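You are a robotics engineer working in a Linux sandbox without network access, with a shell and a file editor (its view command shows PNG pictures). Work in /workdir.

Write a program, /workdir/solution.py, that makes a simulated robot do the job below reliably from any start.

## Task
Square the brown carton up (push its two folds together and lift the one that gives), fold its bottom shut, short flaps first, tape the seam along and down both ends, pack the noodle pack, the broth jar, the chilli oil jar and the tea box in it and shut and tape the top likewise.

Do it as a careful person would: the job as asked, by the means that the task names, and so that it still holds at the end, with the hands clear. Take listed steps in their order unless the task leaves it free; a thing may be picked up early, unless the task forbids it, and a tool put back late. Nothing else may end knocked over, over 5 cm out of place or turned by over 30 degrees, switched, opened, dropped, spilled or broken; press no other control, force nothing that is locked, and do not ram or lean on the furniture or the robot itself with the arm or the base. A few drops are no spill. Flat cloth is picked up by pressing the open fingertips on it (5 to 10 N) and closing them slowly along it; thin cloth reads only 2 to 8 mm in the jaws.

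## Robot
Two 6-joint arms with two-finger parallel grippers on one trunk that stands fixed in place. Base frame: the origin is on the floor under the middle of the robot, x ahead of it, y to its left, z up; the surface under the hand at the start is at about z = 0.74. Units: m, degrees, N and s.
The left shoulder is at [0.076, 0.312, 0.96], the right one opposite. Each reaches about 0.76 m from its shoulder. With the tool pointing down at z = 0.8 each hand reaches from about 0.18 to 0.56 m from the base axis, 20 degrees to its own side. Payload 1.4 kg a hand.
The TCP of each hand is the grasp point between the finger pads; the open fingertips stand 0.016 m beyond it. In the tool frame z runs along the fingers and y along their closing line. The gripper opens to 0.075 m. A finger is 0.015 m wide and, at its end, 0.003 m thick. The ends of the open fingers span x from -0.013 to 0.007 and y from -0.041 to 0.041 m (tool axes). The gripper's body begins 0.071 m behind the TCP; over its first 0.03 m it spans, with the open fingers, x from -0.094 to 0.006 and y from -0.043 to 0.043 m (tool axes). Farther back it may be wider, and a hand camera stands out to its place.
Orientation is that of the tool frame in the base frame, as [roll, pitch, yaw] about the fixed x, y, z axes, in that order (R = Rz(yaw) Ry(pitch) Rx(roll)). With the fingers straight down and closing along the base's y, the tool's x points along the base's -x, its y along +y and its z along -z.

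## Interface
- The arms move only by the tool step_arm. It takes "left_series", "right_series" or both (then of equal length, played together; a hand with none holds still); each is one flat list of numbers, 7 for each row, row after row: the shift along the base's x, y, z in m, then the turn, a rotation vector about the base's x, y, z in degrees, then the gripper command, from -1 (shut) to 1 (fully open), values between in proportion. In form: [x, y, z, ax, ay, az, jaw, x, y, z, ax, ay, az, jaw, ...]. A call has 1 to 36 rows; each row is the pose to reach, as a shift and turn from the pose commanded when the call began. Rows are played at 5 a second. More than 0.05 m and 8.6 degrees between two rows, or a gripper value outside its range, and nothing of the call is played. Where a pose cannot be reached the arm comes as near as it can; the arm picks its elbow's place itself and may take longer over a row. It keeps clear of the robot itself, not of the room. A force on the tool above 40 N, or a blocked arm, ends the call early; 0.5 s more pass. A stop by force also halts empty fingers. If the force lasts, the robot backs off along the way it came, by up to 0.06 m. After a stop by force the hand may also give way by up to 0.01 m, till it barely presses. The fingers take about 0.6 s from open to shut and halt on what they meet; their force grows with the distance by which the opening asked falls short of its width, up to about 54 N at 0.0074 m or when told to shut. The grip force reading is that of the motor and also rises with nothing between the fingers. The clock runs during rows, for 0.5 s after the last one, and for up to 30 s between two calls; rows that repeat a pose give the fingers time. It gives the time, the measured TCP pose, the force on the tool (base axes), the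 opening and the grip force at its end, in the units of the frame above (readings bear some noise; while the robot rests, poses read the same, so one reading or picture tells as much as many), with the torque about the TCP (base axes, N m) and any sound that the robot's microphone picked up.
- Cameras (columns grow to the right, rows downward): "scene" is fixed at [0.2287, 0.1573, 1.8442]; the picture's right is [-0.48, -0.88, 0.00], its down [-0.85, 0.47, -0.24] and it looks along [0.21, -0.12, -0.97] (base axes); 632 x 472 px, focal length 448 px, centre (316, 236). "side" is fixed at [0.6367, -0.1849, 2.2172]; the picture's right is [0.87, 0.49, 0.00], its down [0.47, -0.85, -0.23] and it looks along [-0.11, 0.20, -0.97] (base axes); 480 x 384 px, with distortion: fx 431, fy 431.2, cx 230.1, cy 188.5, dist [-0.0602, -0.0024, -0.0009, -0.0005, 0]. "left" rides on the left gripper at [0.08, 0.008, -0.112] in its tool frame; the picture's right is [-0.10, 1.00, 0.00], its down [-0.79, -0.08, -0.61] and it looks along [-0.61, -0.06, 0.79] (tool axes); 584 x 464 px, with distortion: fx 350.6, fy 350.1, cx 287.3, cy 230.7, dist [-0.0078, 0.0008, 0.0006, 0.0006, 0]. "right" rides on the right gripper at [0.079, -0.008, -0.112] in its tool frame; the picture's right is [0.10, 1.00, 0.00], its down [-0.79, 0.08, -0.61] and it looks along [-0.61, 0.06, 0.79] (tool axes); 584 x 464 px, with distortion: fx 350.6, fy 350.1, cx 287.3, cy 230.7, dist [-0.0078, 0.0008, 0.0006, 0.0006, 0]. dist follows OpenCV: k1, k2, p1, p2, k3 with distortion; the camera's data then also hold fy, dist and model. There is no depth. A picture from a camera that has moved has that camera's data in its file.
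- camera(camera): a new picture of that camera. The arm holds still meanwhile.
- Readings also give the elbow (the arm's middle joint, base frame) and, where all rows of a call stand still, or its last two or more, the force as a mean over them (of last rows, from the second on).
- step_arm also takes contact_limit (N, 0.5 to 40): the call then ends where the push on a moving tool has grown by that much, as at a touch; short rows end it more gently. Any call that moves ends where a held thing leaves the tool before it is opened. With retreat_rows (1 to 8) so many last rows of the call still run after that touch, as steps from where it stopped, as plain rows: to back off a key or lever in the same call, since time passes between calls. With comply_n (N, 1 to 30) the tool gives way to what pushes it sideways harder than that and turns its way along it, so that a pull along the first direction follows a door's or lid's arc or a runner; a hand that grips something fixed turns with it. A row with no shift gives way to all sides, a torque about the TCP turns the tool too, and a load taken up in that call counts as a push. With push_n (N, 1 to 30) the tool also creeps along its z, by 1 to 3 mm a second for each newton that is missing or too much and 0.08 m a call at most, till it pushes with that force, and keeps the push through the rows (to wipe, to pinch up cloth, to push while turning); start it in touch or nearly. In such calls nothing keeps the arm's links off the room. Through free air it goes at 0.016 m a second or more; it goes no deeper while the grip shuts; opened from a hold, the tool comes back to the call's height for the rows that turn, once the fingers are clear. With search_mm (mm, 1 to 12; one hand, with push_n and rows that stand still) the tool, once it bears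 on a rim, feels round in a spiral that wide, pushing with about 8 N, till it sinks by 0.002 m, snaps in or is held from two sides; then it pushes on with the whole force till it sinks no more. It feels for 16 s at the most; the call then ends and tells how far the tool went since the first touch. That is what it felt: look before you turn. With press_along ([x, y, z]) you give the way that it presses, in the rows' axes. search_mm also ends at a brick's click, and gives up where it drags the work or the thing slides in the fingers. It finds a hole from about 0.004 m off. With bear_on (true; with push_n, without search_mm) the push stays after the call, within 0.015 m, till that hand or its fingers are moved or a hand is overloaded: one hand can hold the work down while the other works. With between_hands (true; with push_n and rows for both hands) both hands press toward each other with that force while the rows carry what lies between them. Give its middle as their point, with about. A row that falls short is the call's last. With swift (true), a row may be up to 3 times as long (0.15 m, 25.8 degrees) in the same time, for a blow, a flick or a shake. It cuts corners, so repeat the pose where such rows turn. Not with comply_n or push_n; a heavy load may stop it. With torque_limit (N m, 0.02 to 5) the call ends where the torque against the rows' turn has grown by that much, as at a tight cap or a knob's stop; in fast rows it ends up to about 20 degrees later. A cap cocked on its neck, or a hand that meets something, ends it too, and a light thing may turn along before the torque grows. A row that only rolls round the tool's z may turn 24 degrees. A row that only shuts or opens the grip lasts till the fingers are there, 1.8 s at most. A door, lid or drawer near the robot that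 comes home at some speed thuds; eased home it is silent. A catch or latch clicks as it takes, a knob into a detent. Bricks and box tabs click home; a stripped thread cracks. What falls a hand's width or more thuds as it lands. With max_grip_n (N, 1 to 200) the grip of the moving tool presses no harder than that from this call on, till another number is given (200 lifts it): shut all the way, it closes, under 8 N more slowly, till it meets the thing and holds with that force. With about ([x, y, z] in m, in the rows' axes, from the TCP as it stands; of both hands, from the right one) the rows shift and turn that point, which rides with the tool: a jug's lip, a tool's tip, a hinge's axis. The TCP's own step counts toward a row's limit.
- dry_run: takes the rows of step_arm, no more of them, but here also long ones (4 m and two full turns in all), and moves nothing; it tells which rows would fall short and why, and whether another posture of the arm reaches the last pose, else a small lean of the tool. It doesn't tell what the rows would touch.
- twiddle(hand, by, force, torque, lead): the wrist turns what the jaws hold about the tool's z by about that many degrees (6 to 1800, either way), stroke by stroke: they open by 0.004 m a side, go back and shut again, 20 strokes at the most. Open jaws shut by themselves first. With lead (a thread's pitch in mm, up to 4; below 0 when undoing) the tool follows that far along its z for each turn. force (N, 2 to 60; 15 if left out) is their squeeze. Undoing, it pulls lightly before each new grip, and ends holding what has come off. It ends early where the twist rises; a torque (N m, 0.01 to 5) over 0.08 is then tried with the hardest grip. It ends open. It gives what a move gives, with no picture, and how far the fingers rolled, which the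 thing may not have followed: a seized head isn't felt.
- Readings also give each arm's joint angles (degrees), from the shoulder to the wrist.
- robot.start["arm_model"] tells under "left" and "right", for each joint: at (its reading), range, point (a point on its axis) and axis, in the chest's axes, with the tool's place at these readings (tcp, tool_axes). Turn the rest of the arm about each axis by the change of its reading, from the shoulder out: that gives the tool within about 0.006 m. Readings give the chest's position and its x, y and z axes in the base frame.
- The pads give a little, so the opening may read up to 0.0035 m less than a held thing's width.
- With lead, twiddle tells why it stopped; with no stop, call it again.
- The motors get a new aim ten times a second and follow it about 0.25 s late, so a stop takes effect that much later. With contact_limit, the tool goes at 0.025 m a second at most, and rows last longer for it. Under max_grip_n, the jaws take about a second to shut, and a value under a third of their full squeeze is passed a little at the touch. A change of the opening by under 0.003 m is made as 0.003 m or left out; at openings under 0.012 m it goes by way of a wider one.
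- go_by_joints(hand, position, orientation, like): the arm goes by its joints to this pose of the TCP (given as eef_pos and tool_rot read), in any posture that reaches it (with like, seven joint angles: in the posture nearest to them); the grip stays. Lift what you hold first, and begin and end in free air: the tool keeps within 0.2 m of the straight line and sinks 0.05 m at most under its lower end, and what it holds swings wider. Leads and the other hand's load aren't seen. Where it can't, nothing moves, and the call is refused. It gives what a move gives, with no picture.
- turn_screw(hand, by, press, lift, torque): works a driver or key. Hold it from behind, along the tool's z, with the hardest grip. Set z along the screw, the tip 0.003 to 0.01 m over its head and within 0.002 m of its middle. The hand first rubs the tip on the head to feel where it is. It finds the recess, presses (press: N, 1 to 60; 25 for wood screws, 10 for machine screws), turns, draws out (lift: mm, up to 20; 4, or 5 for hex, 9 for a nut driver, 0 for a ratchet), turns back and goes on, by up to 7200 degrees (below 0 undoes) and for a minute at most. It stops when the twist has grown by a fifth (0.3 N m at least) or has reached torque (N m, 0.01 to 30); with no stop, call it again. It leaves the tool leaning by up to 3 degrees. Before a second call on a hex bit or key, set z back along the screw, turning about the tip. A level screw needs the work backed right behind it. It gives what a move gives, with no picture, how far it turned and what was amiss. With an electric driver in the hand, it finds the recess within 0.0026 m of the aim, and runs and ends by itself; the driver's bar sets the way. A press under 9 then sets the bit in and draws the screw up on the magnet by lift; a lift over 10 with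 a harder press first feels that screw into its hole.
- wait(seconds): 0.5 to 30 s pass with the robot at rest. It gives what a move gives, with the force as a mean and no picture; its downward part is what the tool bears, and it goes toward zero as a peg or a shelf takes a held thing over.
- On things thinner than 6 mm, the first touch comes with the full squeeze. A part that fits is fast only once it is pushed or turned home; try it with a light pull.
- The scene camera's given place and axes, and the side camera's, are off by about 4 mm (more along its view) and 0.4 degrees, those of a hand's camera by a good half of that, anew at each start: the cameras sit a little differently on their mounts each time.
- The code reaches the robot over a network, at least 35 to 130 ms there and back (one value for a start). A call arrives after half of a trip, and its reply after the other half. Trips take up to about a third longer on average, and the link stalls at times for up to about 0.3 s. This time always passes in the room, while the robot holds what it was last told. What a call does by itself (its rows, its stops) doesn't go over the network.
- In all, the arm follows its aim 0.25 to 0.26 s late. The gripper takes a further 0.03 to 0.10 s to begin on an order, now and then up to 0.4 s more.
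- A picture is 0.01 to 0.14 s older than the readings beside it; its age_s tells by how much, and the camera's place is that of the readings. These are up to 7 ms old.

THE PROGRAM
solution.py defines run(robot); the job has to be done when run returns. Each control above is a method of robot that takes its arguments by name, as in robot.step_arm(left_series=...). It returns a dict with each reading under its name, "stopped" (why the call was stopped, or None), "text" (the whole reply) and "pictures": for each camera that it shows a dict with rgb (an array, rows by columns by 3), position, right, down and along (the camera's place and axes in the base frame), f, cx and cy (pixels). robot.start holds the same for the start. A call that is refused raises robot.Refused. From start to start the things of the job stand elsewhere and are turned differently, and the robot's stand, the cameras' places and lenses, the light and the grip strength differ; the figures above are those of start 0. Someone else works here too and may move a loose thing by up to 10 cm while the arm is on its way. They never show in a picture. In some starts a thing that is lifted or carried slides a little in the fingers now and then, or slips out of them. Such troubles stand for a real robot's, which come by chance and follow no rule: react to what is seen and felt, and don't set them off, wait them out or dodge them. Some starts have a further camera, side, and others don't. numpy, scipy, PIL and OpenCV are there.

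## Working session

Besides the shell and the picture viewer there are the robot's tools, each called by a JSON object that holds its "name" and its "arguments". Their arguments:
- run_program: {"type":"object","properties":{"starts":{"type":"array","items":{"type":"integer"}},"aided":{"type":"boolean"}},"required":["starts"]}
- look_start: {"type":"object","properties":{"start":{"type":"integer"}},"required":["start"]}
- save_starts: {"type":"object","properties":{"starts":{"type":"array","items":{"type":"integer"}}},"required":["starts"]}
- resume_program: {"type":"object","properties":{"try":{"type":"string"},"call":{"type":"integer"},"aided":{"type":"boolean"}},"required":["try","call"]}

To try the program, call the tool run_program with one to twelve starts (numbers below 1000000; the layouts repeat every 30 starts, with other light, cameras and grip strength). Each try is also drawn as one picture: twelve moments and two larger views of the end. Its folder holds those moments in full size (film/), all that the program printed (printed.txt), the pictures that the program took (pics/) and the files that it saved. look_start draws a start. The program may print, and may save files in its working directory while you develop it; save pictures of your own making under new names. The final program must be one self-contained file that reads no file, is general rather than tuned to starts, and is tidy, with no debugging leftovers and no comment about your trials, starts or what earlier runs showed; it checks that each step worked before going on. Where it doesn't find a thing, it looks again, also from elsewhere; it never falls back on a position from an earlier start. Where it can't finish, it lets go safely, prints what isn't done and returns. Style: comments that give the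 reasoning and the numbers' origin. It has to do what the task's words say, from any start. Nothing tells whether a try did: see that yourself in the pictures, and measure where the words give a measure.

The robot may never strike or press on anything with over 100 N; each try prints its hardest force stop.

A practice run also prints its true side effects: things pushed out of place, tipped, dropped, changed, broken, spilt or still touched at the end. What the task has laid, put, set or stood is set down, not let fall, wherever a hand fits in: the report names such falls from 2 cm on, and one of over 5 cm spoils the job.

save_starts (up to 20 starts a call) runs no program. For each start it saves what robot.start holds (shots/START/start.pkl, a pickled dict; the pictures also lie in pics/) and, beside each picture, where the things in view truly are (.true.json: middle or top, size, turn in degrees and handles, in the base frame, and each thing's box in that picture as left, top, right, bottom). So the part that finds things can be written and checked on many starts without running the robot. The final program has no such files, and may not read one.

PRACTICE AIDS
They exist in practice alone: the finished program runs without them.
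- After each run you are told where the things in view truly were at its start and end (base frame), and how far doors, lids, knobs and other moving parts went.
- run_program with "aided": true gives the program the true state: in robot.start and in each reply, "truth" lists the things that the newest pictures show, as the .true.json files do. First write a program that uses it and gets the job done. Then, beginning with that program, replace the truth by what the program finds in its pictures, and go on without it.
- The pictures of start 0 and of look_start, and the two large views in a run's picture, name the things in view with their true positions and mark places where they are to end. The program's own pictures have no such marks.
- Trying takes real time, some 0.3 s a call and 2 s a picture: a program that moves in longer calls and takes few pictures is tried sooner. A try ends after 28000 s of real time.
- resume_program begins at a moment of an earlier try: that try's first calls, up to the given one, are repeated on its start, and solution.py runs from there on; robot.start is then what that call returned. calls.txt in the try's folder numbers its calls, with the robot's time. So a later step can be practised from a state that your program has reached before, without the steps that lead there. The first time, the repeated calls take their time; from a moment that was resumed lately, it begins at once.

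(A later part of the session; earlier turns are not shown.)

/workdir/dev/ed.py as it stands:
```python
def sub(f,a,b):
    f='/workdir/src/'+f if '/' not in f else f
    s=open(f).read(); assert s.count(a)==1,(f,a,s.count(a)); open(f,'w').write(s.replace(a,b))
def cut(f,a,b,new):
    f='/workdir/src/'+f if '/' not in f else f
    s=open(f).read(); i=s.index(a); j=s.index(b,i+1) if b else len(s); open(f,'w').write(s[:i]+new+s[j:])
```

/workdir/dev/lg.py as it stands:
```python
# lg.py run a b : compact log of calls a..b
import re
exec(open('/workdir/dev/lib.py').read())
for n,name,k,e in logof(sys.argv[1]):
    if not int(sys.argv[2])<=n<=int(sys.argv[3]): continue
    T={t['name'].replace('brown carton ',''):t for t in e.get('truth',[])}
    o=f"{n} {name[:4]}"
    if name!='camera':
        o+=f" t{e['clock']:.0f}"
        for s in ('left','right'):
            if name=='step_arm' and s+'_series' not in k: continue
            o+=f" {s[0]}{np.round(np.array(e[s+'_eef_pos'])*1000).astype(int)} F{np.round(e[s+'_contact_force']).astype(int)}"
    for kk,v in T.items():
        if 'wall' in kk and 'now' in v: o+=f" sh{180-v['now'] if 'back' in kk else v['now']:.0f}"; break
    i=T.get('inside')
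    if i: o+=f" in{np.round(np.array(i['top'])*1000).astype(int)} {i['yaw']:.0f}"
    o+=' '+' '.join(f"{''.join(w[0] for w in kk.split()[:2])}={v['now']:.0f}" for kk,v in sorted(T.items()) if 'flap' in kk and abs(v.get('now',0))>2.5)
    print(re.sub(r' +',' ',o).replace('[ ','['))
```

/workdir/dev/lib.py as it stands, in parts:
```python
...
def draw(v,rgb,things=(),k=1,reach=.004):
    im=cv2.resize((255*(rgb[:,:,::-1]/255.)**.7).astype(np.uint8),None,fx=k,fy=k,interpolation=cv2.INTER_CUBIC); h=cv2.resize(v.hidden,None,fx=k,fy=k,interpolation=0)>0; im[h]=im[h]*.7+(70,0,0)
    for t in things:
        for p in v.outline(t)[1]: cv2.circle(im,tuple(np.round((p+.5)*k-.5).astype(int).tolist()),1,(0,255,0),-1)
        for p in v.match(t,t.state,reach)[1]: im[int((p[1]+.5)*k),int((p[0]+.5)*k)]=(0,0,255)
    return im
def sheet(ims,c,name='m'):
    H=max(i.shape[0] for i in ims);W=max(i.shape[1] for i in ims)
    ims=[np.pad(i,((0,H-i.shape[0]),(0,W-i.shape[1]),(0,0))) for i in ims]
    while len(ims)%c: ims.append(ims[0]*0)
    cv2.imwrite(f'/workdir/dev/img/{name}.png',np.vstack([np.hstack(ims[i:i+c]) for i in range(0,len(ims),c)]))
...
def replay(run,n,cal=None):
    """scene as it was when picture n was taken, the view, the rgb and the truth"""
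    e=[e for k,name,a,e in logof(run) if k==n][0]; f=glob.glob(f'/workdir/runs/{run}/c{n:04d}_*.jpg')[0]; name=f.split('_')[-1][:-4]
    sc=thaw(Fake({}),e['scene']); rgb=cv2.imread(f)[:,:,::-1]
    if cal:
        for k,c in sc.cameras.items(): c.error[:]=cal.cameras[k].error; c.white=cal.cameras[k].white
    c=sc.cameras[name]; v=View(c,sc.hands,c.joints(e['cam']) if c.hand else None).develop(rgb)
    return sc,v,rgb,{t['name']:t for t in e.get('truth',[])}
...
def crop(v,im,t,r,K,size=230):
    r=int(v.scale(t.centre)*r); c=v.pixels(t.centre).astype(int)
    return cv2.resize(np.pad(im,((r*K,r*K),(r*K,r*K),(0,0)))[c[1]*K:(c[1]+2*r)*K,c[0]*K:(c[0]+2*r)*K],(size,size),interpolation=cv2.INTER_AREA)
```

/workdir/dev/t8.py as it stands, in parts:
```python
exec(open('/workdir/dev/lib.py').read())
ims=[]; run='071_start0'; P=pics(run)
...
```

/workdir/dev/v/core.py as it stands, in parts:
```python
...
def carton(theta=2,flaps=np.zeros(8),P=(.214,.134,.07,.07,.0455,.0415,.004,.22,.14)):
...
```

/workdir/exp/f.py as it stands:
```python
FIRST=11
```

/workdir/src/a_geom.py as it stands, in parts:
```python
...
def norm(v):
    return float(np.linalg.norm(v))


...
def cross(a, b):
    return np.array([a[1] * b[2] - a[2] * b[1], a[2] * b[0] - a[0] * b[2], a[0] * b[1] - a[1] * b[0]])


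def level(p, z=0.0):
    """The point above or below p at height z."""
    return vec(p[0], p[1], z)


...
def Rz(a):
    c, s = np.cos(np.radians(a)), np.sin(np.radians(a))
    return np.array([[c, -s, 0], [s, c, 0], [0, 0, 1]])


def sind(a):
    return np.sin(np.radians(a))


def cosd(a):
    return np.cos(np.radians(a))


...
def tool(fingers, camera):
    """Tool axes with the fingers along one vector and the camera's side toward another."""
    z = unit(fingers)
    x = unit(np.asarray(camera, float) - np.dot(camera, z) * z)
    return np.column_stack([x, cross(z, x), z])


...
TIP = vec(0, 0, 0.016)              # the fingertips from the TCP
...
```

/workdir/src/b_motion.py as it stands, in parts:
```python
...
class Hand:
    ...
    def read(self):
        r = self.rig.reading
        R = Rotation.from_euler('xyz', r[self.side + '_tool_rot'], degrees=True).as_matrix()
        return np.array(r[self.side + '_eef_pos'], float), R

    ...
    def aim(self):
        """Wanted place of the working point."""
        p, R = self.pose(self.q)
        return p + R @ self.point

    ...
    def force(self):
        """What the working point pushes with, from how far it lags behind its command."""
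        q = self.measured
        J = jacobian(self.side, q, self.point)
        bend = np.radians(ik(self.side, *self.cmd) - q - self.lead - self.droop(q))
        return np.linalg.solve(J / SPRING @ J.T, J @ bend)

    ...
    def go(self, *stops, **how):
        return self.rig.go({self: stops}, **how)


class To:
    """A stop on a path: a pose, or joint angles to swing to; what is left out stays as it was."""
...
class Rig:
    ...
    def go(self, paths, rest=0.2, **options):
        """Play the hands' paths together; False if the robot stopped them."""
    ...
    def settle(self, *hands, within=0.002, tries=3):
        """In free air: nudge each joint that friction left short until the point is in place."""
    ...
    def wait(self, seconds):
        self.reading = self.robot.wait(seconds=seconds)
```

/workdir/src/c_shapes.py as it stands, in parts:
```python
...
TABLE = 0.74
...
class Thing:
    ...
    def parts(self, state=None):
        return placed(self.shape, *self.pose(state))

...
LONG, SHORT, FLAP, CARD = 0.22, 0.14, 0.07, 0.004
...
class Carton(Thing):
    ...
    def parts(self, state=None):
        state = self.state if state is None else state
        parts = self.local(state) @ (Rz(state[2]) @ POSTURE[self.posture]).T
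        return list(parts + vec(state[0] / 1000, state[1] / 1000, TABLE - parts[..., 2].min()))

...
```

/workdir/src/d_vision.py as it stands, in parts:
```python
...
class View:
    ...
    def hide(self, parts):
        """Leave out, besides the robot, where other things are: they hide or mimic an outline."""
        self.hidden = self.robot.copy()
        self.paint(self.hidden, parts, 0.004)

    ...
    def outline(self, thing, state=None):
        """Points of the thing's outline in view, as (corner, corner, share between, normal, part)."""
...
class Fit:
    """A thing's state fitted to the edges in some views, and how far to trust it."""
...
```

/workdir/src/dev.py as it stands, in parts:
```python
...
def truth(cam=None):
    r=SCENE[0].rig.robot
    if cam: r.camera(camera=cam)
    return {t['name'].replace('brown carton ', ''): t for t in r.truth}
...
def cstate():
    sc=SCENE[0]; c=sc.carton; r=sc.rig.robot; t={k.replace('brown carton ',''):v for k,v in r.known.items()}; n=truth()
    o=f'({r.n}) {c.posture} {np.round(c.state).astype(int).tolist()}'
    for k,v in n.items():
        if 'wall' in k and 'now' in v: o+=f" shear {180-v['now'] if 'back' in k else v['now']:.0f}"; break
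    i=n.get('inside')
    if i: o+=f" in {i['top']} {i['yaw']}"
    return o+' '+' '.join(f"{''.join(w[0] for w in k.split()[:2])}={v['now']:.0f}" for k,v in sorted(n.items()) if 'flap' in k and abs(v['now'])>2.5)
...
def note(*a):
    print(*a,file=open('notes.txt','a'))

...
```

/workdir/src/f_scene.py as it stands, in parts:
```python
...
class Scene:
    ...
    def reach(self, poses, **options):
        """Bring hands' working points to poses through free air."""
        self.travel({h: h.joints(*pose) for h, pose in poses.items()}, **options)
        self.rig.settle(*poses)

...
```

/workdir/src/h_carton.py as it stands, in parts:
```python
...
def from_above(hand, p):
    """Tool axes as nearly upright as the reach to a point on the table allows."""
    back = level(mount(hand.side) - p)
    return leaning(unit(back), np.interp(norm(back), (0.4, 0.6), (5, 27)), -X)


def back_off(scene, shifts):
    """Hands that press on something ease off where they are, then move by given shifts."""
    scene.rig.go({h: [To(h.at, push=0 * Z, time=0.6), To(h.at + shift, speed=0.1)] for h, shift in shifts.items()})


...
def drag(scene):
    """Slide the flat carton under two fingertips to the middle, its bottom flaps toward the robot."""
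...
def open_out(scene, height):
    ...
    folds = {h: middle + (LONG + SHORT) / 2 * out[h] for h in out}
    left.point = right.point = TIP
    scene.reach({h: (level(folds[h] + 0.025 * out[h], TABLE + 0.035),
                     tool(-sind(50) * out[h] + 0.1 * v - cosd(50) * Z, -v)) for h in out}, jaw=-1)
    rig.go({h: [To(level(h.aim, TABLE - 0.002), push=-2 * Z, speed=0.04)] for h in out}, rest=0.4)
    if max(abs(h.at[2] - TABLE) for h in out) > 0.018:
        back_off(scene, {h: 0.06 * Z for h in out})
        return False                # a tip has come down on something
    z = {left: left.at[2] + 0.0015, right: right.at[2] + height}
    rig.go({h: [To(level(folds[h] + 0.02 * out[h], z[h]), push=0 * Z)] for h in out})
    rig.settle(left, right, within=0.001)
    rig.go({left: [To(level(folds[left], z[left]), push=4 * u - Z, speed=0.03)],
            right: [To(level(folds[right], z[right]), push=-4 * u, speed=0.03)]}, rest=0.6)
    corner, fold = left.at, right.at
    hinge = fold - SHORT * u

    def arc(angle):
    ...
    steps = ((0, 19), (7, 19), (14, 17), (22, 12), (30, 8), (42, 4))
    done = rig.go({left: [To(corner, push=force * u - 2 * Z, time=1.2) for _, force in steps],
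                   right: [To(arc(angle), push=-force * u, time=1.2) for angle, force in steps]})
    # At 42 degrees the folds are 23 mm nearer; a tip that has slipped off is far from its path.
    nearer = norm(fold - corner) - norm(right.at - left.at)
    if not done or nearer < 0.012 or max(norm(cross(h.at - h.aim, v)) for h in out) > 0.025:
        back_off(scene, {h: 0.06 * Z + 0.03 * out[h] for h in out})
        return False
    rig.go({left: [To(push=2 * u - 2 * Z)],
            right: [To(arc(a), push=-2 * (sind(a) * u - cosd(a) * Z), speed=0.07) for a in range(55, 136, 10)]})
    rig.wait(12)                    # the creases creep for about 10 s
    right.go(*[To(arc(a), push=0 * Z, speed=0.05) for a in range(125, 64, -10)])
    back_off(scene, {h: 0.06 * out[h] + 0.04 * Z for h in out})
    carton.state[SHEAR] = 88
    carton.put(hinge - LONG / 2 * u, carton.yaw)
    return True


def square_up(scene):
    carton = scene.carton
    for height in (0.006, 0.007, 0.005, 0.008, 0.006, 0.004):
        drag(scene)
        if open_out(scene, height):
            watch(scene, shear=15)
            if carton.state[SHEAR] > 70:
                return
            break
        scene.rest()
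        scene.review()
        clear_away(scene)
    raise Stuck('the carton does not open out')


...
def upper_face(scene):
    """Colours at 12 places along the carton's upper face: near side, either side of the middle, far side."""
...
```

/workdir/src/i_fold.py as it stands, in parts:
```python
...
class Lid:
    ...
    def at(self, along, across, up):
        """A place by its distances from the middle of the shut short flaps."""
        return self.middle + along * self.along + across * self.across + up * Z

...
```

```bash
cd /workdir; cat runs/075_start0/notes.txt | cut -c1-200 | head; python3 dev/lg.py 075_start0 96 116;  cat runs/075_start3/notes.txt | cut -c1-200 | head; python3 dev/lg.py 075_start3 80 95
```

```text
== survey call 47 t=98 cpu=15
 car [-2  3]0 tap [-2  5]-1 noo [-3  3]-0 bro [3 0] chi [-4  3] tea [-2 10]-5
== clear call 82 t=171 cpu=17
 car [-2  3]0 tap [-2  5]-1 noo [ 4 12]-0 bro [3 0] chi [ 6 -2] tea [-2 10]-5
(84) lying [505, -34, -79, 2, 0, 0, 0, 0, 0, 0, 0, 0] shear 2 in [0.455, 0.024, 0.813] -79.0  sup 1.00 n504 d[1.1 1.  0.1 0. ]
(93) lying [423, -4, -88, 2, 0, 0, 0, 0, 0, 0, 0, 0] shear 2 in [0.384, 0.063, 0.813] -88.0  sup 0.99 n396 d[1.  1.1 0.1 0. ]
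96 step t197 r[434 -221 783] F[4 -2 -2] sh2 in[384 63 813] -88 
97 step t198 r[427 -220 780] F[4 -3 -3] sh2 in[384 63 813] -88 
98 step t200 l[418 210 754] F[-5 -1 5] r[425 -220 747] F[-5 -1 6] sh2 in[384 63 813] -88 
99 step t201 l[416 205 756] F[5 3 -4] r[425 -213 751] F[6 -3 -4] sh2 in[384 63 813] -88 
100 step t202 l[418 205 756] F[0 2 -2] r[430 -215 753] F[0 0 -2] sh2 in[384 63 813] -88 
101 step t204 l[415 188 756] F[5 8 -2] r[425 -194 750] F[5 -5 -4] sh2 in[384 64 813] -88 
102 step t212 l[409 178 758] F[-1 -1 -1] r[416 -147 843] F[7 -3 -3] sh2 in[379 85 851] -88 
103 step t213 l[409 178 758] F[0 -1 0] r[416 -147 843] F[7 -2 -3] sh2 in[379 85 850] -88 
104 step t217 l[411 188 755] F[3 3 0] r[409 49 844] F[-4 -2 1] sh2 in[374 154 873] -83 
105 wait t230 l[410 188 755] F[2 2 -1] r[410 49 844] F[-3 -2 1] sh2 in[374 154 873] -83 
106 step t234 r[423 -113 873] F[-2 1 2] sh2 in[384 111 859] -84 
107 step t236 l[409 249 792] F[2 1 -4] r[424 -175 911] F[0 1 -2] sh2 in[387 83 813] -84 
108 came sh2 in[387 83 813] -84 
109 came sh2 in[387 83 813] -84 
110 step t240 l[298 390 1030] F[0 -1 -2] r[298 -392 1033] F[0 1 -3] sh2 in[387 83 813] -84 
111 came sh2 in[387 83 813] -84 
112 came sh2 in[387 83 813] -84 
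113 step t245 r[319 -345 1049] F[4 -1 2] sh2 in[387 83 813] -84 
114 came sh2 in[387 83 813] -84 
115 came sh2 in[387 83 813] -84 
116 step t250 l[359 382 931] F[0 -1 3] sh2 in[387 83 813] -84 
== survey call 46 t=114 cpu=13
 car [-3 -1]1 tap [-3  2]-1 noo [-4 -1]-0 bro [ 0 -1] chi [-5 -1] tea [-6  0]2
== clear call 72 t=171 cpu=16
 car [-3 -1]1 tap [-3  2]-1 noo [0 8]-1 bro [ 1 -7] chi [-5 -1] tea [-6  0]2
(73) lying [518, -20, -94, 2, 0, 0, 0, 0, 0, 0, 0, 0] shear 2 in [0.488, 0.054, 0.813] -95.0  sup 1.00 n342 d[1.  1.  0.1 0. ]
(80) lying [425, -1, -90, 2, 0, 0, 0, 0, 0, 0, 0, 0] shear 2 in [0.39, 0.069, 0.813] -90.0  sup 1.00 n342 d[0.4 0.8 0.1 0. ]
(95) lying [446, 5, -84, 85, 0, 0, 0, 0, 0, 0, 0, 0] shear 2 in [0.401, 0.09, 0.814] -84.0  sup 0.56 n141 d[1.  1.8 0.2 1.5]
== square call 95 t=232 cpu=17
80 came sh2 in[390 69 813] -90 
81 step t191 l[430 214 780] F[-7 -2 2] r[431 -220 789] F[-6 2 3] sh2 in[390 69 813] -90 
82 step t192 l[429 212 780] F[-5 -1 2] r[428 -217 789] F[0 0 3] sh2 in[390 69 813] -90 
83 step t194 l[426 212 746] F[-7 -2 8] r[424 -217 752] F[-6 0 6] sh2 in[390 69 813] -90 
84 step t195 l[426 206 747] F[6 4 -3] r[426 -213 755] F[7 -3 -4] sh2 in[390 69 813] -90 
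85 step t196 l[428 206 747] F[1 2 -4] r[428 -213 758] F[3 -1 -4] sh2 in[390 69 813] -90 
86 step t197 l[431 206 750] F[2 2 -5] r[431 -214 760] F[0 -1 -4] sh2 in[390 69 813] -90 
87 step t198 l[429 208 749] F[-4 -2 2] r[431 -214 759] F[-3 0 3] sh2 in[390 69 813] -90 
88 step t200 l[426 189 747] F[4 8 0] r[422 -190 755] F[3 -6 -3] sh2 in[391 71 813] -90 
89 step t208 l[420 180 750] F[1 0 -1] r[413 -144 846] F[3 -2 -4] sh2 in[384 93 850] -90 
90 step t209 l[420 180 749] F[0 0 0] r[413 -144 846] F[2 -2 -3] sh2 in[384 93 850] -90 
91 step t213 l[421 192 746] F[2 2 0] r[438 47 873] F[-4 -6 4] sh2 
92 wait t225 l[421 192 746] F[0 3 1] r[438 48 873] F[-4 -6 4] sh2 
93 step t230 r[420 -109 875] F[1 1 1] sh2 in[395 119 859] -84 
94 step t232 l[418 254 784] F[0 -1 -3] r[421 -170 912] F[0 1 -4] sh2 in[401 90 814] -84 
95 came sh2 in[401 90 814] -84 
```

```bash
cd /workdir; cat > exp/e2.py <<'E'
def shear():
    for k,v in truth().items():
        if 'wall' in k and 'now' in v: return 180-v['now'] if 'back' in k else v['now']
    return -1
def lifted():
    i=truth().get('inside'); return (i['top'][2]-.813)*1000 if i else -9
def trial(sc,hl,hr,F,tilt=50,lift=(4,8,14),fb=.25):
    carton, rig, (left, right) = sc.carton, sc.rig, sc.hands
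    drag(sc)
    u, v = Rz(carton.yaw)[:, :2].T
    middle, out = level(carton.centre), {left: -u, right: u}
    folds = {h: middle + (LONG + SHORT) / 2 * out[h] for h in out}
    left.point = right.point = TIP
    sc.reach({h: (level(folds[h] + 0.025 * out[h], TABLE + 0.035), tool(-sind(tilt) * out[h] + 0.1 * v - cosd(tilt) * Z, -v)) for h in out}, jaw=-1)
    rig.go({h: [To(level(h.aim, TABLE - 0.002), push=-2 * Z, speed=0.04)] for h in out}, rest=0.4)
    z0={h:h.at[2] for h in out}; z={left:z0[left]+hl/1000,right:z0[right]+hr/1000}
    rig.go({h: [To(level(folds[h] + 0.012 * out[h], z[h]), push=0 * Z)] for h in out})
    rig.settle(left, right, within=0.001)
    o=f'{hl},{hr},{F} t{tilt} z0 {z0[left]*1e3-740:.0f},{z0[right]*1e3-740:.0f}:'
    up={left:0,right:0}
    def st(): return f" {(left.at[2]-z0[left])*1e3:.1f},{(right.at[2]-z0[right])*1e3:.1f},{(right.at-left.at)@u*1e3-360:.0f}"+(f" S{shear():.0f}" if shear()>2.4 else '')+(f" L{lifted():.0f}" if lifted()>1.5 else '')
    o+=st()+' |'
    P={h:level(folds[h],z[h]) for h in out}
    for k,(f,dz) in enumerate([(2,0),(2,0),(6,0),(12,0),(F,0),(F,0)]+[(F,d) for d in lift]):
        ok=rig.go({h:[To(P[h]+dz/1000*Z*(h is right),push=-f*out[h]+up[h]*Z,time=.8)] for h in out},rest=.4)
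        if k==0: P={h:level(h.at,z[h]) for h in out}
        o+=st()+' |'
        for h in out: up[h]+=np.clip((h.aim[2]-h.at[2])*1000*fb,-1.5,1.5)
        if not ok or shear()>5 or (right.at-left.at)@u<.345: break
    print(o,f'F{left.force@u:.0f}')
    rig.go({h:[To(level(h.at,z[h]),push=0*Z,time=.8),To(level(folds[h]+.03*out[h],TABLE+.01)),To(level(folds[h]+.03*out[h],TABLE+.06))] for h in out})
    if shear()>2.4:
        sc.reach({right:(level(middle+.03*u,TABLE+.06),from_above(right,middle))}); right.go(To(level(right.aim,TABLE+.008),speed=.06),To(push=-15*Z)); rig.wait(6); back_off(sc,{right:.08*Z+.05*u}); print(' rest',shear())
def main(sc,extra):
    for a in TRIALS: trial(sc,*a)
E
echo "TRIALS=[(1.5,6,19),(0,4,19),(0,8,19),(0,6,26),(3,6,19),(0,5,19,60),(0,5,19,40)]" > exp/f.py; ./mk e2.py,f.py 075_start0 @93
```

```text
(no output)
```

{"name": "resume_program", "arguments": {"try": "runs/075_start0", "call": 93, "aided": true}}

```text
start 0: the program ran to its end; ended at 392 s after 138 calls; force stops 0; side effects: none; picture: runs/076_start0/film.png
truly, at the start (base frame, m): brown carton middle [0.494, 0.032, 0.742], turned -79.0 degrees; noodle pack middle [0.526, 0.315, 0.761], turned 98.0 degrees; brown carton inside top [0.455, 0.024, 0.813], turned -79.0 degrees; broth jar middle [0.611, -0.252, 0.773], turned -84.0 degrees; chilli oil jar middle [0.682, -0.185, 0.769], turned -12.0 degrees; tea box middle [0.739, 0.296, 0.77], turned -172.0 degrees; red tape gun middle [0.588, -0.437, 0.769], turned -8.0 degrees; brown carton right bottom flap middle [0.453, -0.16, 0.744], turned to -0.0 degrees (shut 90.0, open 0.0); brown carton back bottom flap middle [0.441, -0.121, 0.751], turned to 0.0 degrees (shut 90.0, open 0.0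)
truly, at the end (base frame, m): brown carton middle [0.427, 0.039, 0.742], turned -98.0 degrees; noodle pack middle [0.296, 0.428, 0.761], turned -90.0 degrees; brown carton inside top [0.388, 0.045, 0.813], turned -98.0 degrees; broth jar middle [0.611, -0.252, 0.773], turned -84.0 degrees; chilli oil jar middle [0.294, -0.458, 0.769], turned -142.0 degrees; tea box middle [0.739, 0.296, 0.77], turned -172.0 degrees; brown carton right wall middle [0.401, -0.139, 0.744], turned to 2.0 degrees (shut 90.0, open 0.0); brown carton right bottom flap middle [0.324, -0.128, 0.744], turned to -0.1 degrees (shut 90.0, open 0.0); brown carton back wall middle [0.407, -0.099, 0.751], turned to 178.0 degrees (shut 90.0, open 0.0); brown carton right top flap middle [0.478, -0.15, 0.744], turned to 0.2 degrees (shut 90.0, open 0.0); brown carton back bottom flap middle [0.326, -0.087, 0.75], turned to 0.5 degrees (shut 90.0, open 0.0); brown carton left wall middle [0.433, 0.079, 0.748], turned to 2.0 degrees (shut 90.0, open 0.0); brown carton left bottom flap middle [0.356, 0.09, 0.748], turned to 0.1 degrees (shut 90.0, open 0.0); brown carton back top flap middle [0.487, -0.111, 0.751], turned to -0.2 degrees (shut 90.0, open 0.0); brown carton left top flap middle [0.509, 0.068, 0.748], turned to -0.1 degrees (shut 90.0, open 0.0); brown carton front bottom flap middle [0.347, 0.051, 0.742], turned to 0.1 degrees (shut 90.0, open 0.0)
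truly, parts that move: brown carton right bottom flap turns from 90 (shut) to 0 (open) degrees: -0 at the start, -0.1 to -0 on the way, -0.1 at the end; brown carton back bottom flap turns from 90 (shut) to 0 (open) degrees: 0 at the start, 0 to 0.6 on the way, 0.5 at the end; brown carton left bottom flap turns from 90 (shut) to 0 (open) degrees: 0 at the start, 0 to 0.1 on the way, 0.1 at the end; brown carton front bottom flap turns from 90 (shut) to 0 (open) degrees: 0 at the start, 0 to 0.1 on the way, 0.1 at the end; brown carton left wall turns from 90 (shut) to 0 (open) degrees: 2 at the start, 2 to 7.9 on the way, 2 at the end; brown carton left top flap turns from 90 (shut) to 0 (open) degrees: 0 at the start, -0.1 to 0 on the way, -0.1 at the end; brown carton front top flap turns from 90 (shut) to 0 (open) degrees: 0 at the start, 0 to 0.4 on the way, 0.4 at the end; brown carton back wall turns from 90 (shut) to 0 (open) degrees: 178 at the start, 172.1 to 178 on the way, 178 at the end
1.5,6,19 t50 z0 1,1: 0.9,8.1,25 | 1.3,7.3,3 | 1.9,7.2,4 | 2.9,7.3,1 | 3.1,7.7,-3 | 3.3,8.6,-6 | 3.2,8.6,-6 | 3.1,9.3,-6 | 2.9,13.7,-6 S4 | 2.7,18.8,-7 S6 | F18
0,4,19 t50 z0 1,1: 0.4,4.3,23 | 1.0,4.5,3 | 1.3,3.3,3 | 1.2,4.0,1 | 1.7,4.4,-2 | 1.9,5.0,-6 | 1.9,5.0,-6 | 1.7,6.2,-6 L2 | 1.6,12.6,-6 L4 | 1.7,16.8,-6 L5 | F19
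0,8,19 t50 z0 1,1: 1.7,8.1,23 | 1.9,8.2,3 | 2.0,8.0,4 | 2.2,8.7,1 | 2.5,9.0,-2 | 3.1,9.7,-6 | 2.9,9.7,-5 | 2.7,10.2,-5 | 2.5,15.0,-6 S4 | 2.0,22.8,-6 S8 | F19
0,6,26 t50 z0 1,0: 0.9,6.3,20 | 1.9,4.6,3 | 1.8,5.1,4 | 2.3,5.5,2 | 2.2,6.4,-2 | 3.8,8.4,-9 | 3.6,8.3,-9 S2 | 3.4,11.2,-9 S4 | 3.2,15.4,-9 S6 | F25
3,6,19 t50 z0 1,1: 3.2,5.9,26 | 3.1,3.6,2 | 3.0,4.5,3 | 3.7,5.4,1 | 4.1,5.9,-2 | 4.9,6.7,-6 | 4.8,6.7,-6 | 4.7,8.4,-6 S3 | 4.6,11.9,-6 S4 | 4.7,20.4,-7 S8 | F17
0,5,19 t60 z0 1,1: 1.0,4.7,23 | 2.3,4.2,3 | 2.3,3.8,4 | 2.4,4.0,2 | 3.3,4.7,-1 | 3.3,5.5,-4 | 3.1,5.5,-4 | 2.8,6.5,-4 S3 | 2.6,14.1,-4 S6 | F18
0,5,19 t40 z0 0,1: 0.9,6.0,24 | 1.9,5.9,3 | 2.0,6.1,4 | 2.5,7.1,2 | 3.4,7.8,-2 | 4.1,8.1,-5 | 3.8,7.9,-5 | 3.6,8.3,-5 | 3.4,10.4,-6 S3 | 3.2,18.7,-6 S6 | F18
```

```bash
cd /workdir; python3 - <<'E'
exec(open('/workdir/dev/ed.py').read())
cut('h_carton.py',"    z = {left: left.at[2] + 0.0015","    rig.go({left: [To(push=2 * u - 2 * Z)],",'''    z, lift = {left: left.at[2] + 0.002, right: right.at[2] + height}, dict.fromkeys(out, 0)
    rig.go({h: [To(level(folds[h] + 0.012 * out[h], z[h]), push=0 * Z)] for h in out})
    rig.settle(left, right, within=0.001)
    # Only a light touch leaves the tips free to be brought to their heights.
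    for force in (2, 2, 2, 4, 9):
        rig.go({h: [To(level(folds[h], z[h]), push=lift[h] * Z - force * out[h], time=0.8)] for h in out}, rest=0.4)
        folds = {h: h.at for h in out}
        lift = {h: lift[h] + np.clip(250 * (z[h] - h.at[2]), -1, 1) for h in out}
        note('tips', force, *[f'{1000*(h.at[2]-z[h]):.1f}' for h in out])
    corner, hinge = left.at, right.at - SHORT * u

    def arc(angle):
        return hinge + (SHORT - 0.005) * (cosd(angle) * u + sind(angle) * Z) + 0.005 * cosd(min(angle, 90)) * u
    # Nearly flat, the push has next to no lever, so it starts hard and eases as the walls rise.
    steps = ((0, 21), (3, 21), (7, 20), (14, 17), (22, 12), (30, 9))
    done = rig.go({left: [To(corner, push=force * u + (lift[left] - angle / 15) * Z, time=1.2) for angle, force in steps],
                   right: [To(arc(angle), push=lift[right] * Z - force * u, time=1.2) for angle, force in steps]}, rest=0.4)
    # The fold goes round the lower hinge. Were the carton lifted flat, it would be 10 mm farther out.
    radius = norm(cross(right.at - hinge - (left.at - corner) @ u * u, v))
    note('radius', 1000*radius, 1000*(right.at-hinge), 1000*(left.at-corner), cstate())
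    if not done or not -0.012 < radius - SHORT < 0.005:
        rig.go({left: [To(left.at, push=0 * Z, time=1.5)], right: [To(right.at, push=-u, time=1), To(arc(5) + 0.01 * u, push=0 * Z, speed=0.06)]})
        back_off(scene, {h: 0.06 * Z + 0.04 * out[h] for h in out})
        return False
''')
sub('h_carton.py','''    rig.go({left: [To(push=2 * u - 2 * Z)],
            right: [To(arc(a), push=-2 * (sind(a) * u - cosd(a) * Z), speed=0.07) for a in range(55, 136, 10)]})''','''    rig.go({left: [To(push=4 * u - 2 * Z, time=1.2), To(push=2 * u - 2 * Z)],
            right: [To(arc(42), push=-4 * u, time=1.2)]
            + [To(arc(a), push=-2 * (sind(a) * u - cosd(a) * Z), speed=0.07) for a in range(55, 136, 10)]})''')
sub('h_carton.py',"(0.006, 0.007, 0.005, 0.008, 0.006, 0.004)","(0.007, 0.008, 0.006, 0.009, 0.007, 0.005)")
E
python3 dev/lg.py 075_start1 66 92 | cut -c1-80; grep -v "^(" runs/075_start2/notes.txt | grep -E "taped|cut|F[-0-9]|gun|==" | cut -c1-150 | head -50
```

```text
66 step t128 l[426 388 862] F[1 0 -2] sh2 in[459 157 813] 22 
67 step t132 l[298 389 1031] F[4 2 2] sh2 in[459 157 813] 22 
68 came sh2 in[459 157 813] 22 
69 came sh2 in[459 157 813] 22 
70 came sh2 in[459 157 813] 22 
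71 step t136 l[427 453 832] F[-8 -1 0] sh2 in[459 157 813] 22 
72 step t137 l[424 455 830] F[-10 -2 1] sh2 in[459 157 813] 22 
73 came sh2 in[459 157 813] 22 
74 step t139 l[410 465 778] F[0 0 3] sh2 in[459 157 813] 22 
75 step t140 l[411 466 779] F[2 -1 -3] sh2 in[459 157 813] 22 
76 step t141 l[414 466 781] F[0 0 -4] sh2 in[459 157 813] 22 
77 step t144 l[416 466 783] F[1 0 -1] sh2 in[459 157 813] 22 
78 step t146 l[413 465 810] F[0 0 -3] sh2 in[459 157 813] 22 
79 step t148 l[305 459 814] F[7 3 -3] sh2 in[459 157 813] 22 
80 step t150 l[303 458 783] F[2 0 4] sh2 in[459 157 813] 22 
81 step t152 l[303 456 782] F[1 0 1] sh2 in[459 157 813] 22 
82 step t154 l[318 457 841] F[0 1 -2] sh2 in[459 157 813] 22 
83 step t163 r[474 -40 829] F[-11 -8 0] sh2 in[459 157 813] 22 
84 step t164 r[474 -44 826] F[6 7 1] sh2 in[459 157 813] 22 
85 came sh2 in[459 157 813] 22 
86 came sh2 in[459 157 813] 22 
87 step t165 r[475 -45 852] F[0 0 -2] sh2 in[459 157 813] 22 
88 step t170 r[299 -387 1032] F[3 -1 2] sh2 in[459 157 813] 22 
89 came sh2 in[459 157 813] 22 
90 came sh2 in[459 157 813] 22 
91 came sh2 in[459 157 813] 22 
92 step t178 r[472 -40 828] F[-8 -10 0] sh2 in[459 157 813] 22 
== survey call 46 t=86 cpu=12
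== clear call 116 t=218 cpu=18
== square call 149 t=292 cpu=19
== stood call 157 t=317 cpu=20
== shorts call 178 t=358 cpu=20
== longs call 221 t=427 cpu=22
gun e(s,l,z) [-2 -2 -9] handle [-2  1  0] tilt 89
-118,1,-56 F4.3,1.5 gun e(s,l,z) [-7 -5 -9] handle [-1  1  0] tilt 89  90 in [0.491, -0.037, 0.896] -31.0 bb=91 fb=91 lb=99 rb=99
-116,1,-12 F4.8,2.0 R gun e(s,l,z) [ -9  -5 -10] handle [1 1 0] tilt 89  90 in [0.491, -0.037, 0.896] -31.0 bb=91 fb=91 lb=99 rb=99
-116,-26,-23 F5.7,1.5 R gun e(s,l,z) [-10  -6  -7] handle [ 0  2 -1] tilt 85  90 in [0.491, -0.037, 0.896] -31.0 bb=91 fb=91 lb=99 rb=99
47,-68,8 F6.8,-4.5 gun e(s,l,z) [-10  -6   4] handle [-1  4 -2] tilt 80  87 in [0.425, 0.05, 0.896] -64.0 bb=91 bt=-12 fb=90 lb=98 rb=99
taped False 0.0 (284) bottom up [431, 47, -65, 90, 57, 94, 55, 86, 0, 0, 0, 0] shear 87 in [0.429, 0.051, 0.896] -64.0 bb=90 fb=90 lb=98 rb=99
gun e(s,l,z) [-2 -1 -9] handle [-2  1  0] tilt 89
taped False 0.08333333333333333 (325) bottom up [479, -40, -35, 90, 57, 94, 55, 86, 0, 0, 0, 0] shear 87 in [0.477, -0.038, 0.896] -34.0 bb=91 fb=90 l
gun e(s,l,z) [-5 -4 -6] handle [-1  2 -1] tilt 89
-119,-1,-57 F4.4,1.6 gun e(s,l,z) [-8 -5 -5] handle [0 2 0] tilt 88  87 in [0.478, -0.038, 0.896] -34.0 bb=91 fb=91 lb=98 rb=99
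-117,-2,-12 F4.8,1.7 R gun e(s,l,z) [-9 -5 -5] handle [0 1 0] tilt 88  87 in [0.478, -0.038, 0.896] -34.0 bb=91 fb=91 lb=98 rb=99
-63,1,18 F0.5,-6.9 R R gun e(s,l,z) [-6 -3  1] handle [-1  1  1] tilt 90  87 in [0.478, -0.038, 0.896] -34.0 bb=91 fb=91 lb=98 rb=99
94,-7,12 F0.9,-6.1 R R R gun e(s,l,z) [-4 -2  6] handle [1 2 0] tilt 89  87 in [0.478, -0.038, 0.896] -34.0 bb=91 fb=90 lb=98 rb=99
122,-4,-5 F-5.3,-0.3 R gun e(s,l,z) [2 0 3] handle [0 0 2] tilt 90  87 in [0.478, -0.038, 0.896] -34.0 bb=91 fb=90 lb=98 rb=99
121,-2,-53 F-5.8,-0.7 R gun e(s,l,z) [3 0 4] handle [-1  0  2] tilt 90  87 in [0.479, -0.038, 0.896] -34.0 bb=91 fb=90 lb=98 rb=99
114,-3,-51 F-4.3,-0.3 gun e(s,l,z) [2 0 4] handle [0 1 2] tilt 90  87 in [0.484, -0.041, 0.896] -33.0 bb=91 fb=90 lb=98 rb=99
113,-2,-52 F-3.7,0.4 gun e(s,l,z) [3 0 3] handle [-2  0  1] tilt 90  87 in [0.484, -0.041, 0.896] -33.0 bb=91 fb=90 lb=98 rb=99
115,-1,-52 F-4.7,-0.6 SNAP gun e(s,l,z) [3 1 3] handle [-1  1  1] tilt 90  87 in [0.484, -0.041, 0.896] -33.0 bb=91 fb=90 lb=98 rb=99
cut True
taped True 0.08333333333333333 (369) bottom up [487, -42, -33, 90, 90, 90, 90, 90, 0, 0, 0, 0] shear 87 in [0.484, -0.041, 0.896] -33.0 bb=91 fb=90 lb
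gun e(s,l,z) [-2 -1 -8] handle [-2  0  1] tilt 90
-121,1,-57 F4.6,1.6 gun e(s,l,z) [-8 -5 -8] handle [0 1 0] tilt 89  87 in [0.487, -0.041, 0.896] -33.0 bb=91 fb=90 lb=98 rb=99
-120,0,-14 F4.9,2.4 R gun e(s,l,z) [-8 -5 -8] handle [-1  1  0] tilt 89  87 in [0.487, -0.041, 0.896] -33.0 bb=91 fb=90 lb=98 rb=99
-67,3,22 F0.5,-7.3 R R gun e(s,l,z) [-7 -3 -3] handle [0 0 0] tilt 91  87 in [0.487, -0.041, 0.896] -33.0 bb=91 fb=91 lb=98 rb=99
95,-5,13 F1.2,-6.1 R R R R gun e(s,l,z) [-8 -1  5] handle [0 1 0] tilt 89  87 in [0.487, -0.041, 0.896] -33.0 bb=91 fb=91 lb=98 rb=99
118,-5,-5 F-3.9,0.3 R gun e(s,l,z) [-1  0  2] handle [-1  0  1] tilt 89  87 in [0.492, -0.044, 0.896] -31.0 bb=91 fb=90 lb=98 rb=99
113,-3,-54 F-4.2,0.2 R gun e(s,l,z) [-1  0  2] handle [0 0 2] tilt 89  87 in [0.496, -0.045, 0.896] -30.0 bb=91 fb=90 lb=98 rb=99
111,-1,-51 F-3.9,0.1 gun e(s,l,z) [0 0 0] handle [-1 -1  2] tilt 91  87 in [0.496, -0.045, 0.896] -30.0 bb=91 fb=90 lb=98 rb=99
110,-2,-52 F-4.1,0.1 gun e(s,l,z) [1 1 1] handle [-2  0  1] tilt 91  87 in [0.496, -0.045, 0.896] -30.0 bb=91 fb=90 lb=98 rb=99
112,1,-50 F-4.8,-0.7 SNAP gun e(s,l,z) [1 0 0] handle [-2  0  2] tilt 91  87 in [0.496, -0.045, 0.896] -30.0 bb=91 fb=90 lb=98 rb=99
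cut True
taped True 0.08333333333333333 (411) bottom up [499, -46, -30, 90, 90, 90, 90, 90, 0, 0, 0, 0] shear 87 in [0.496, -0.045, 0.896] -30.0 bb=91 fb=90 lb
gun e(s,l,z) [-2 -2 -8] handle [-2  0  1] tilt 90
-119,-0,-56 F4.5,1.5 gun e(s,l,z) [-8 -5 -8] handle [0 0 0] tilt 89  87 in [0.477, -0.041, 0.896] -33.0 bb=91 fb=90 lb=98 rb=99
-117,-2,-13 F4.8,1.8 R gun e(s,l,z) [-8 -5 -9] handle [0 1 0] tilt 89  87 in [0.477, -0.041, 0.896] -33.0 bb=91 fb=90 lb=98 rb=99
-66,3,22 F0.5,-7.2 R R gun e(s,l,z) [-7 -3 -2] handle [0 0 0] tilt 91  87 in [0.477, -0.041, 0.896] -33.0 bb=91 fb=91 lb=98 rb=99
95,-5,13 F0.9,-6.3 R R R R gun e(s,l,z) [-8 -2  4] handle [0 1 0] tilt 89  87 in [0.476, -0.042, 0.896] -33.0 bb=91 fb=91 lb=98 rb=99
125,-2,-9 F-5.2,0.3 R gun e(s,l,z) [0 0 1] handle [-1  0  2] tilt 90  87 in [0.476, -0.042, 0.896] -33.0 bb=91 fb=90 lb=98 rb=99
125,-1,-55 F-5.6,-0.4 R gun e(s,l,z) [-2  0  3] handle [ 0 -1  2] tilt 90  87 in [0.477, -0.042, 0.896] -32.0 bb=91 fb=90 lb=98 rb=99
122,1,-51 F-4.6,-0.3 gun e(s,l,z) [ 1 -1  1] handle [-2  0  1] tilt 91  87 in [0.477, -0.043, 0.896] -32.0 bb=91 fb=90 lb=98 rb=99
118,-1,-51 F-4.0,0.1 SNAP gun e(s,l,z) [ 0 -1  0] handle [-2  0  2] tilt 91  87 in [0.48, -0.045, 0.896] -31.0 bb=91 fb=90 lb=98 rb=99
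cut True
taped True 0.08333333333333333 (454) bottom up [483, -45, -32, 90, 90, 90, 90, 90, 0, 0, 0, 0] shear 87 in [0.48, -0.045, 0.896] -31.0 bb=91 fb=90 lb=
```

```bash
cd /workdir; python3 - <<'E'
exec(open('/workdir/dev/lib.py').read())
ims=[]
for n in (85,86):
    sc,v,rgb,T=replay('075_start1',n); t=sc.goods[2]; v.hide(sc.parts(t)); f=Fit(t,[v],t.state,t.spread); print(t.state,f.state,f.good,f.support,f.count,f.doubt,v.outline(t)[2])
    im=draw(v,rgb,[t],2); ims.append(crop(v,im,t,.08,2,400))
for n in (369,):
    sc,v,rgb,T=replay('075_start2',n); K=3
    im=cv2.resize((255*(rgb[:,:,::-1]/255.)**.7).astype(np.uint8),None,fx=K,fy=K,interpolation=cv2.INTER_CUBIC)
    ims.append(crop(v,im,sc.carton,.19,K,400))
    sc.shoot=lambda *a:v; f=upper_face(sc); print(np.round(f[::3],2).reshape(4,-1))
sheet(ims,3)
E
sed -n 175,300p src/d_vision.py; grep -E "^[0-9]+:" runs/075_start2/notes.txt | cut -c1-200
```

```text
[486.467 -46.077   0.   ] [486.014 -51.186   0.   ] False 0.29411764705882354 10 [1.206 1.147 0.   ] 1.0
[486.467 -46.077   0.   ] [485.441 -51.014   0.   ] False 0.4117647058823529 14 [1.105 1.111 0.   ] 1.0
        along = np.arange(-reach - 4, reach + 4.1, 0.5)
        line = (at[:, None] + along[None, :, None] * rows[:, None, 3:5]).astype(np.float32)
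        colour = cv2.remap(self.colour, line[..., 0], line[..., 1], cv2.INTER_LINEAR,
                           borderMode=cv2.BORDER_REPLICATE)
        hidden = np.cumsum(cv2.remap(self.hidden, line[..., 0], line[..., 1], cv2.INTER_NEAREST,
                                     borderValue=1), 1)
        hue = np.array([COLOUR[thing.colours[int(k)]][:2] for k in rows[:, 5]])[:, None]
        strength = (hue ** 2).sum(2)
        own = np.where(strength > 0, (colour[..., :2] * hue).sum(2) / np.maximum(strength, 1e-6),
                       -0.3 - 1.1 * colour[..., 2])         # black has no hue, only darkness
        total = np.cumsum(np.clip(own, 0, 1), 1)
        k = np.arange(8, len(along) - 8)
        inner, outer = (total[:, k - 2] - total[:, k - 8]) / 6, (total[:, k + 8] - total[:, k + 2]) / 6
        sharpness = (2 * total[:, k] - total[:, k - 4] - total[:, k + 4]) / 4
        edge = (inner - outer > 0.25) & (outer < 0.36 * inner) & (hidden[:, k + 8] == hidden[:, k - 8])
        best = np.where(edge, sharpness - 0.3 * abs(along[k]) / reach, -9).argmax(1)
        n = np.arange(len(rows))
        # The mean over the step tells where it is, to a fraction of a pixel.
        mean = (total[n, k[best] + 4] - total[n, k[best] - 4]) / 8
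        share = np.clip((mean - outer[n, best]) / np.maximum((inner - outer)[n, best], 0.1), 0, 1)
        found = at + (along[k[best]] + 0.25 + 4 * (share - 0.5))[:, None] * rows[:, 3:5]
        clear = hidden[:, len(along) // 2 + 8] == hidden[:, len(along) // 2 - 8]
        return rows[edge[n, best]], found[edge[n, best]], (clear | edge[n, best]).sum()

    def laid(self, grid, height):
        """The pixels' colour names on a level plane, and where that plane can be seen."""
        points = np.dstack([grid, np.full(grid.shape[:2], height)])
        at = self.pixels(points).astype(np.float32)
        names, hidden = (cv2.remap(m, at[..., 0], at[..., 1], cv2.INTER_NEAREST, borderValue=1)
                         for m in (self.names, self.hidden))
        return names, np.float32((hidden == 0) & ((points - self.eye) @ self.axes[:, 2] > 0.05))

    def misses(self, match, corners, pose=None):
        """Pixels from matched outline points to their edges."""
        rows, found, _ = match
        return ((self.pixels(self.points(rows, corners), pose) - found) * rows[:, 3:5]).sum(1)


CELL = 0.004
WORKSPACE = ((0.2, 0.86), (-0.64, 0.64))        # what the arms can reach of the table
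BARE = [NAMES.index('table'), NAMES.index('glare')]


def cells(x, y):
    return np.stack(np.meshgrid(np.arange(*x, CELL), np.arange(*y, CELL), indexing='ij'), -1)


def blobs(thing, views, count):
    """The places on the table that show a patch of the thing's colours of about its size."""
    grid = cells(*WORKSPACE)
    wanted = [NAMES.index(c) for c in thing.colours if c and c != 'black']
    own, seen = 0, 0
    for view in views:
        names, free = view.laid(grid, TABLE + thing.height / 2)
        own, seen = own + np.isin(names, wanted) * free, seen + free
    share, size = np.float32(own / np.maximum(seen, 1)), thing.size[0] / 4 / CELL
    patch = cv2.GaussianBlur(share, (0, 0), size) - cv2.GaussianBlur(share, (0, 0), 2.5 * size)
    for _ in range(count):
        k = np.unravel_index(patch.argmax(), patch.shape)
        if patch[k] < 0.02:
            return
        yield grid[k]
        patch[np.linalg.norm(grid - grid[k], axis=2) < thing.size[0] / 2 + 0.02] = 0


def stencils(view, thing, state, height):
    """The thing as a view sees it, cast on a level plane: a mask for each colour, and a rim."""
    parts = thing.parts(state)
    cast = [(p - view.eye) * (height - view.eye[2]) / np.minimum(p[:, 2:] - view.eye[2], -0.02) for p in parts]
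    cast = [(view.eye[:2] + c[:, :2] - state[:2] / 1000) / CELL for c in cast]
    half = min(int(max(abs(c).max() for c in cast)) + 6, 110)
    painted = np.zeros((2 * half + 1,) * 2, np.uint8)
    for k in np.argsort([p[:, 2].max() for p in parts]):
        hull = cv2.convexHull(np.round((cast[k][:, ::-1] + half) * 16).astype(np.int32))
        colour = thing.colours[k]
        cv2.fillConvexPoly(painted, hull, NAMES.index(colour) if colour else 99, shift=4)
    whole = np.uint8(painted > 0)
    rim = cv2.dilate(whole, np.ones((11, 11))) - cv2.dilate(whole, np.ones((5, 5)))
    return {int(n): np.float32(painted == n) for n in np.unique(painted) if 0 < n < 99}, np.float32(rim)


def search(thing, views, state, within, yaws):
    """How well (up to 1) the thing's colours match at best near a state, and the state there.

    Each view is laid on the level plane through the thing's middle, where a shift of the thing is
    a shift of its image. Its colours count for it inside its outline, and around it all but the
    bare table counts against it.
    """
    centre, _ = thing.pose(state)
    span = within + thing.size[0] + 0.03
    grid = cells(*[(c - span, c + span) for c in centre[:2]])
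    near = np.linalg.norm(grid - centre[:2], axis=2) <= within
    maps = [view.laid(grid, centre[2]) for view in views]

    def summed(image, mask):
        return cv2.filter2D(np.float32(image), -1, mask, borderType=cv2.BORDER_CONSTANT)
    best = (-1.0, state)
    for yaw in yaws:
        trial = np.r_[state[:2], yaw, state[3:]]
        score, seen = 0, 0
        for view, (names, free) in zip(views, maps):
            masks, rim = stencils(view, thing, trial, centre[2])
            area = sum(m.sum() for m in masks.values()) + 1e-6
            for n, mask in masks.items():
                worth = np.where(names == n, 1, np.where(names == 0, -1, 0.3 * np.isin(names, list(masks))))
                score = score + summed(worth * free, mask) / area
                seen = seen + summed(free, mask) / area
            score = score - summed(~np.isin(names, BARE) * free, rim) / (rim.sum() + 1e-6)
        score = np.where(near, score / np.maximum(seen, 0.7), -1)
        k = np.unravel_index(score.argmax(), score.shape)
        if score[k] > best[0]:
            best = (float(score[k]), np.r_[1000 * grid[k], trial[2:]])
    return best


def robust_fit(blocks, x, rounds=3):
    """Least squares with x held toward 0; all is in units of its spread, and outliers fade out.

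    Each block is a function giving misses, with the indices of x that they depend on.
    """
    for _ in range(rounds):
        information, gradient = np.eye(len(x)), x.copy()
        for misses, used in blocks:
            r = misses(x)
            J = np.column_stack([(misses(x + 1e-3 * step) - r) / 1e-3 for step in np.eye(len(x))[used]])
            # Neighbouring outline points err alike, so four of them count as one.
15:3/3 29:3/3 44:3/3 56:4/4 68:4/5 84:3/4 101:3/3 117:3/3 132:3/3 146:3/3 153:3/3
20:4/4 21:5/6 24:8/8 41:9/8 57:9/8
5:5/3 7:6/4 11:7/6 25:8/7 35:9/8 52:8/9 70:7/9 85:6/8
45:3 55:5 62:8 72:10 88:9Traceback (most recent call last):
  File "<stdin>", line 10, in <module>
  File "/workdir/src/h_carton.py", line 255, in upper_face
    scene.rest()
    ~~~~~~~~~~^^
  File "/workdir/src/f_scene.py", line 79, in rest
    self.travel({h: resting(h) for h in hands or self.hands}, **options)
    ~~~~~~~~~~~^^^^^^^^^^^^^^^^^^^^^^^^^^^^^^^^^^^^^^^^^^^^^^^^^^^^^^^^^
  File "/workdir/src/f_scene.py", line 61, in travel
    done = self.rig.go({h: stops(h, r) for h, r in routes.items()})
  File "/workdir/src/b_motion.py", line 217, in go
    return self.play({h: r + r[-1:] * still for h, r in rows.items()}, **options)
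           ~~~~~~~~~^^^^^^^^^^^^^^^^^^^^^^^^^^^^^^^^^^^^^^^^^^^^^^^^^^^^^^^^^^^^^
  File "/workdir/src/b_motion.py", line 239, in play
    self.reading = self.robot.step_arm(**series, **options)
                   ^^^^^^^^^^^^^^^^^^^
AttributeError: 'Fake' object has no attribute 'step_arm'
```

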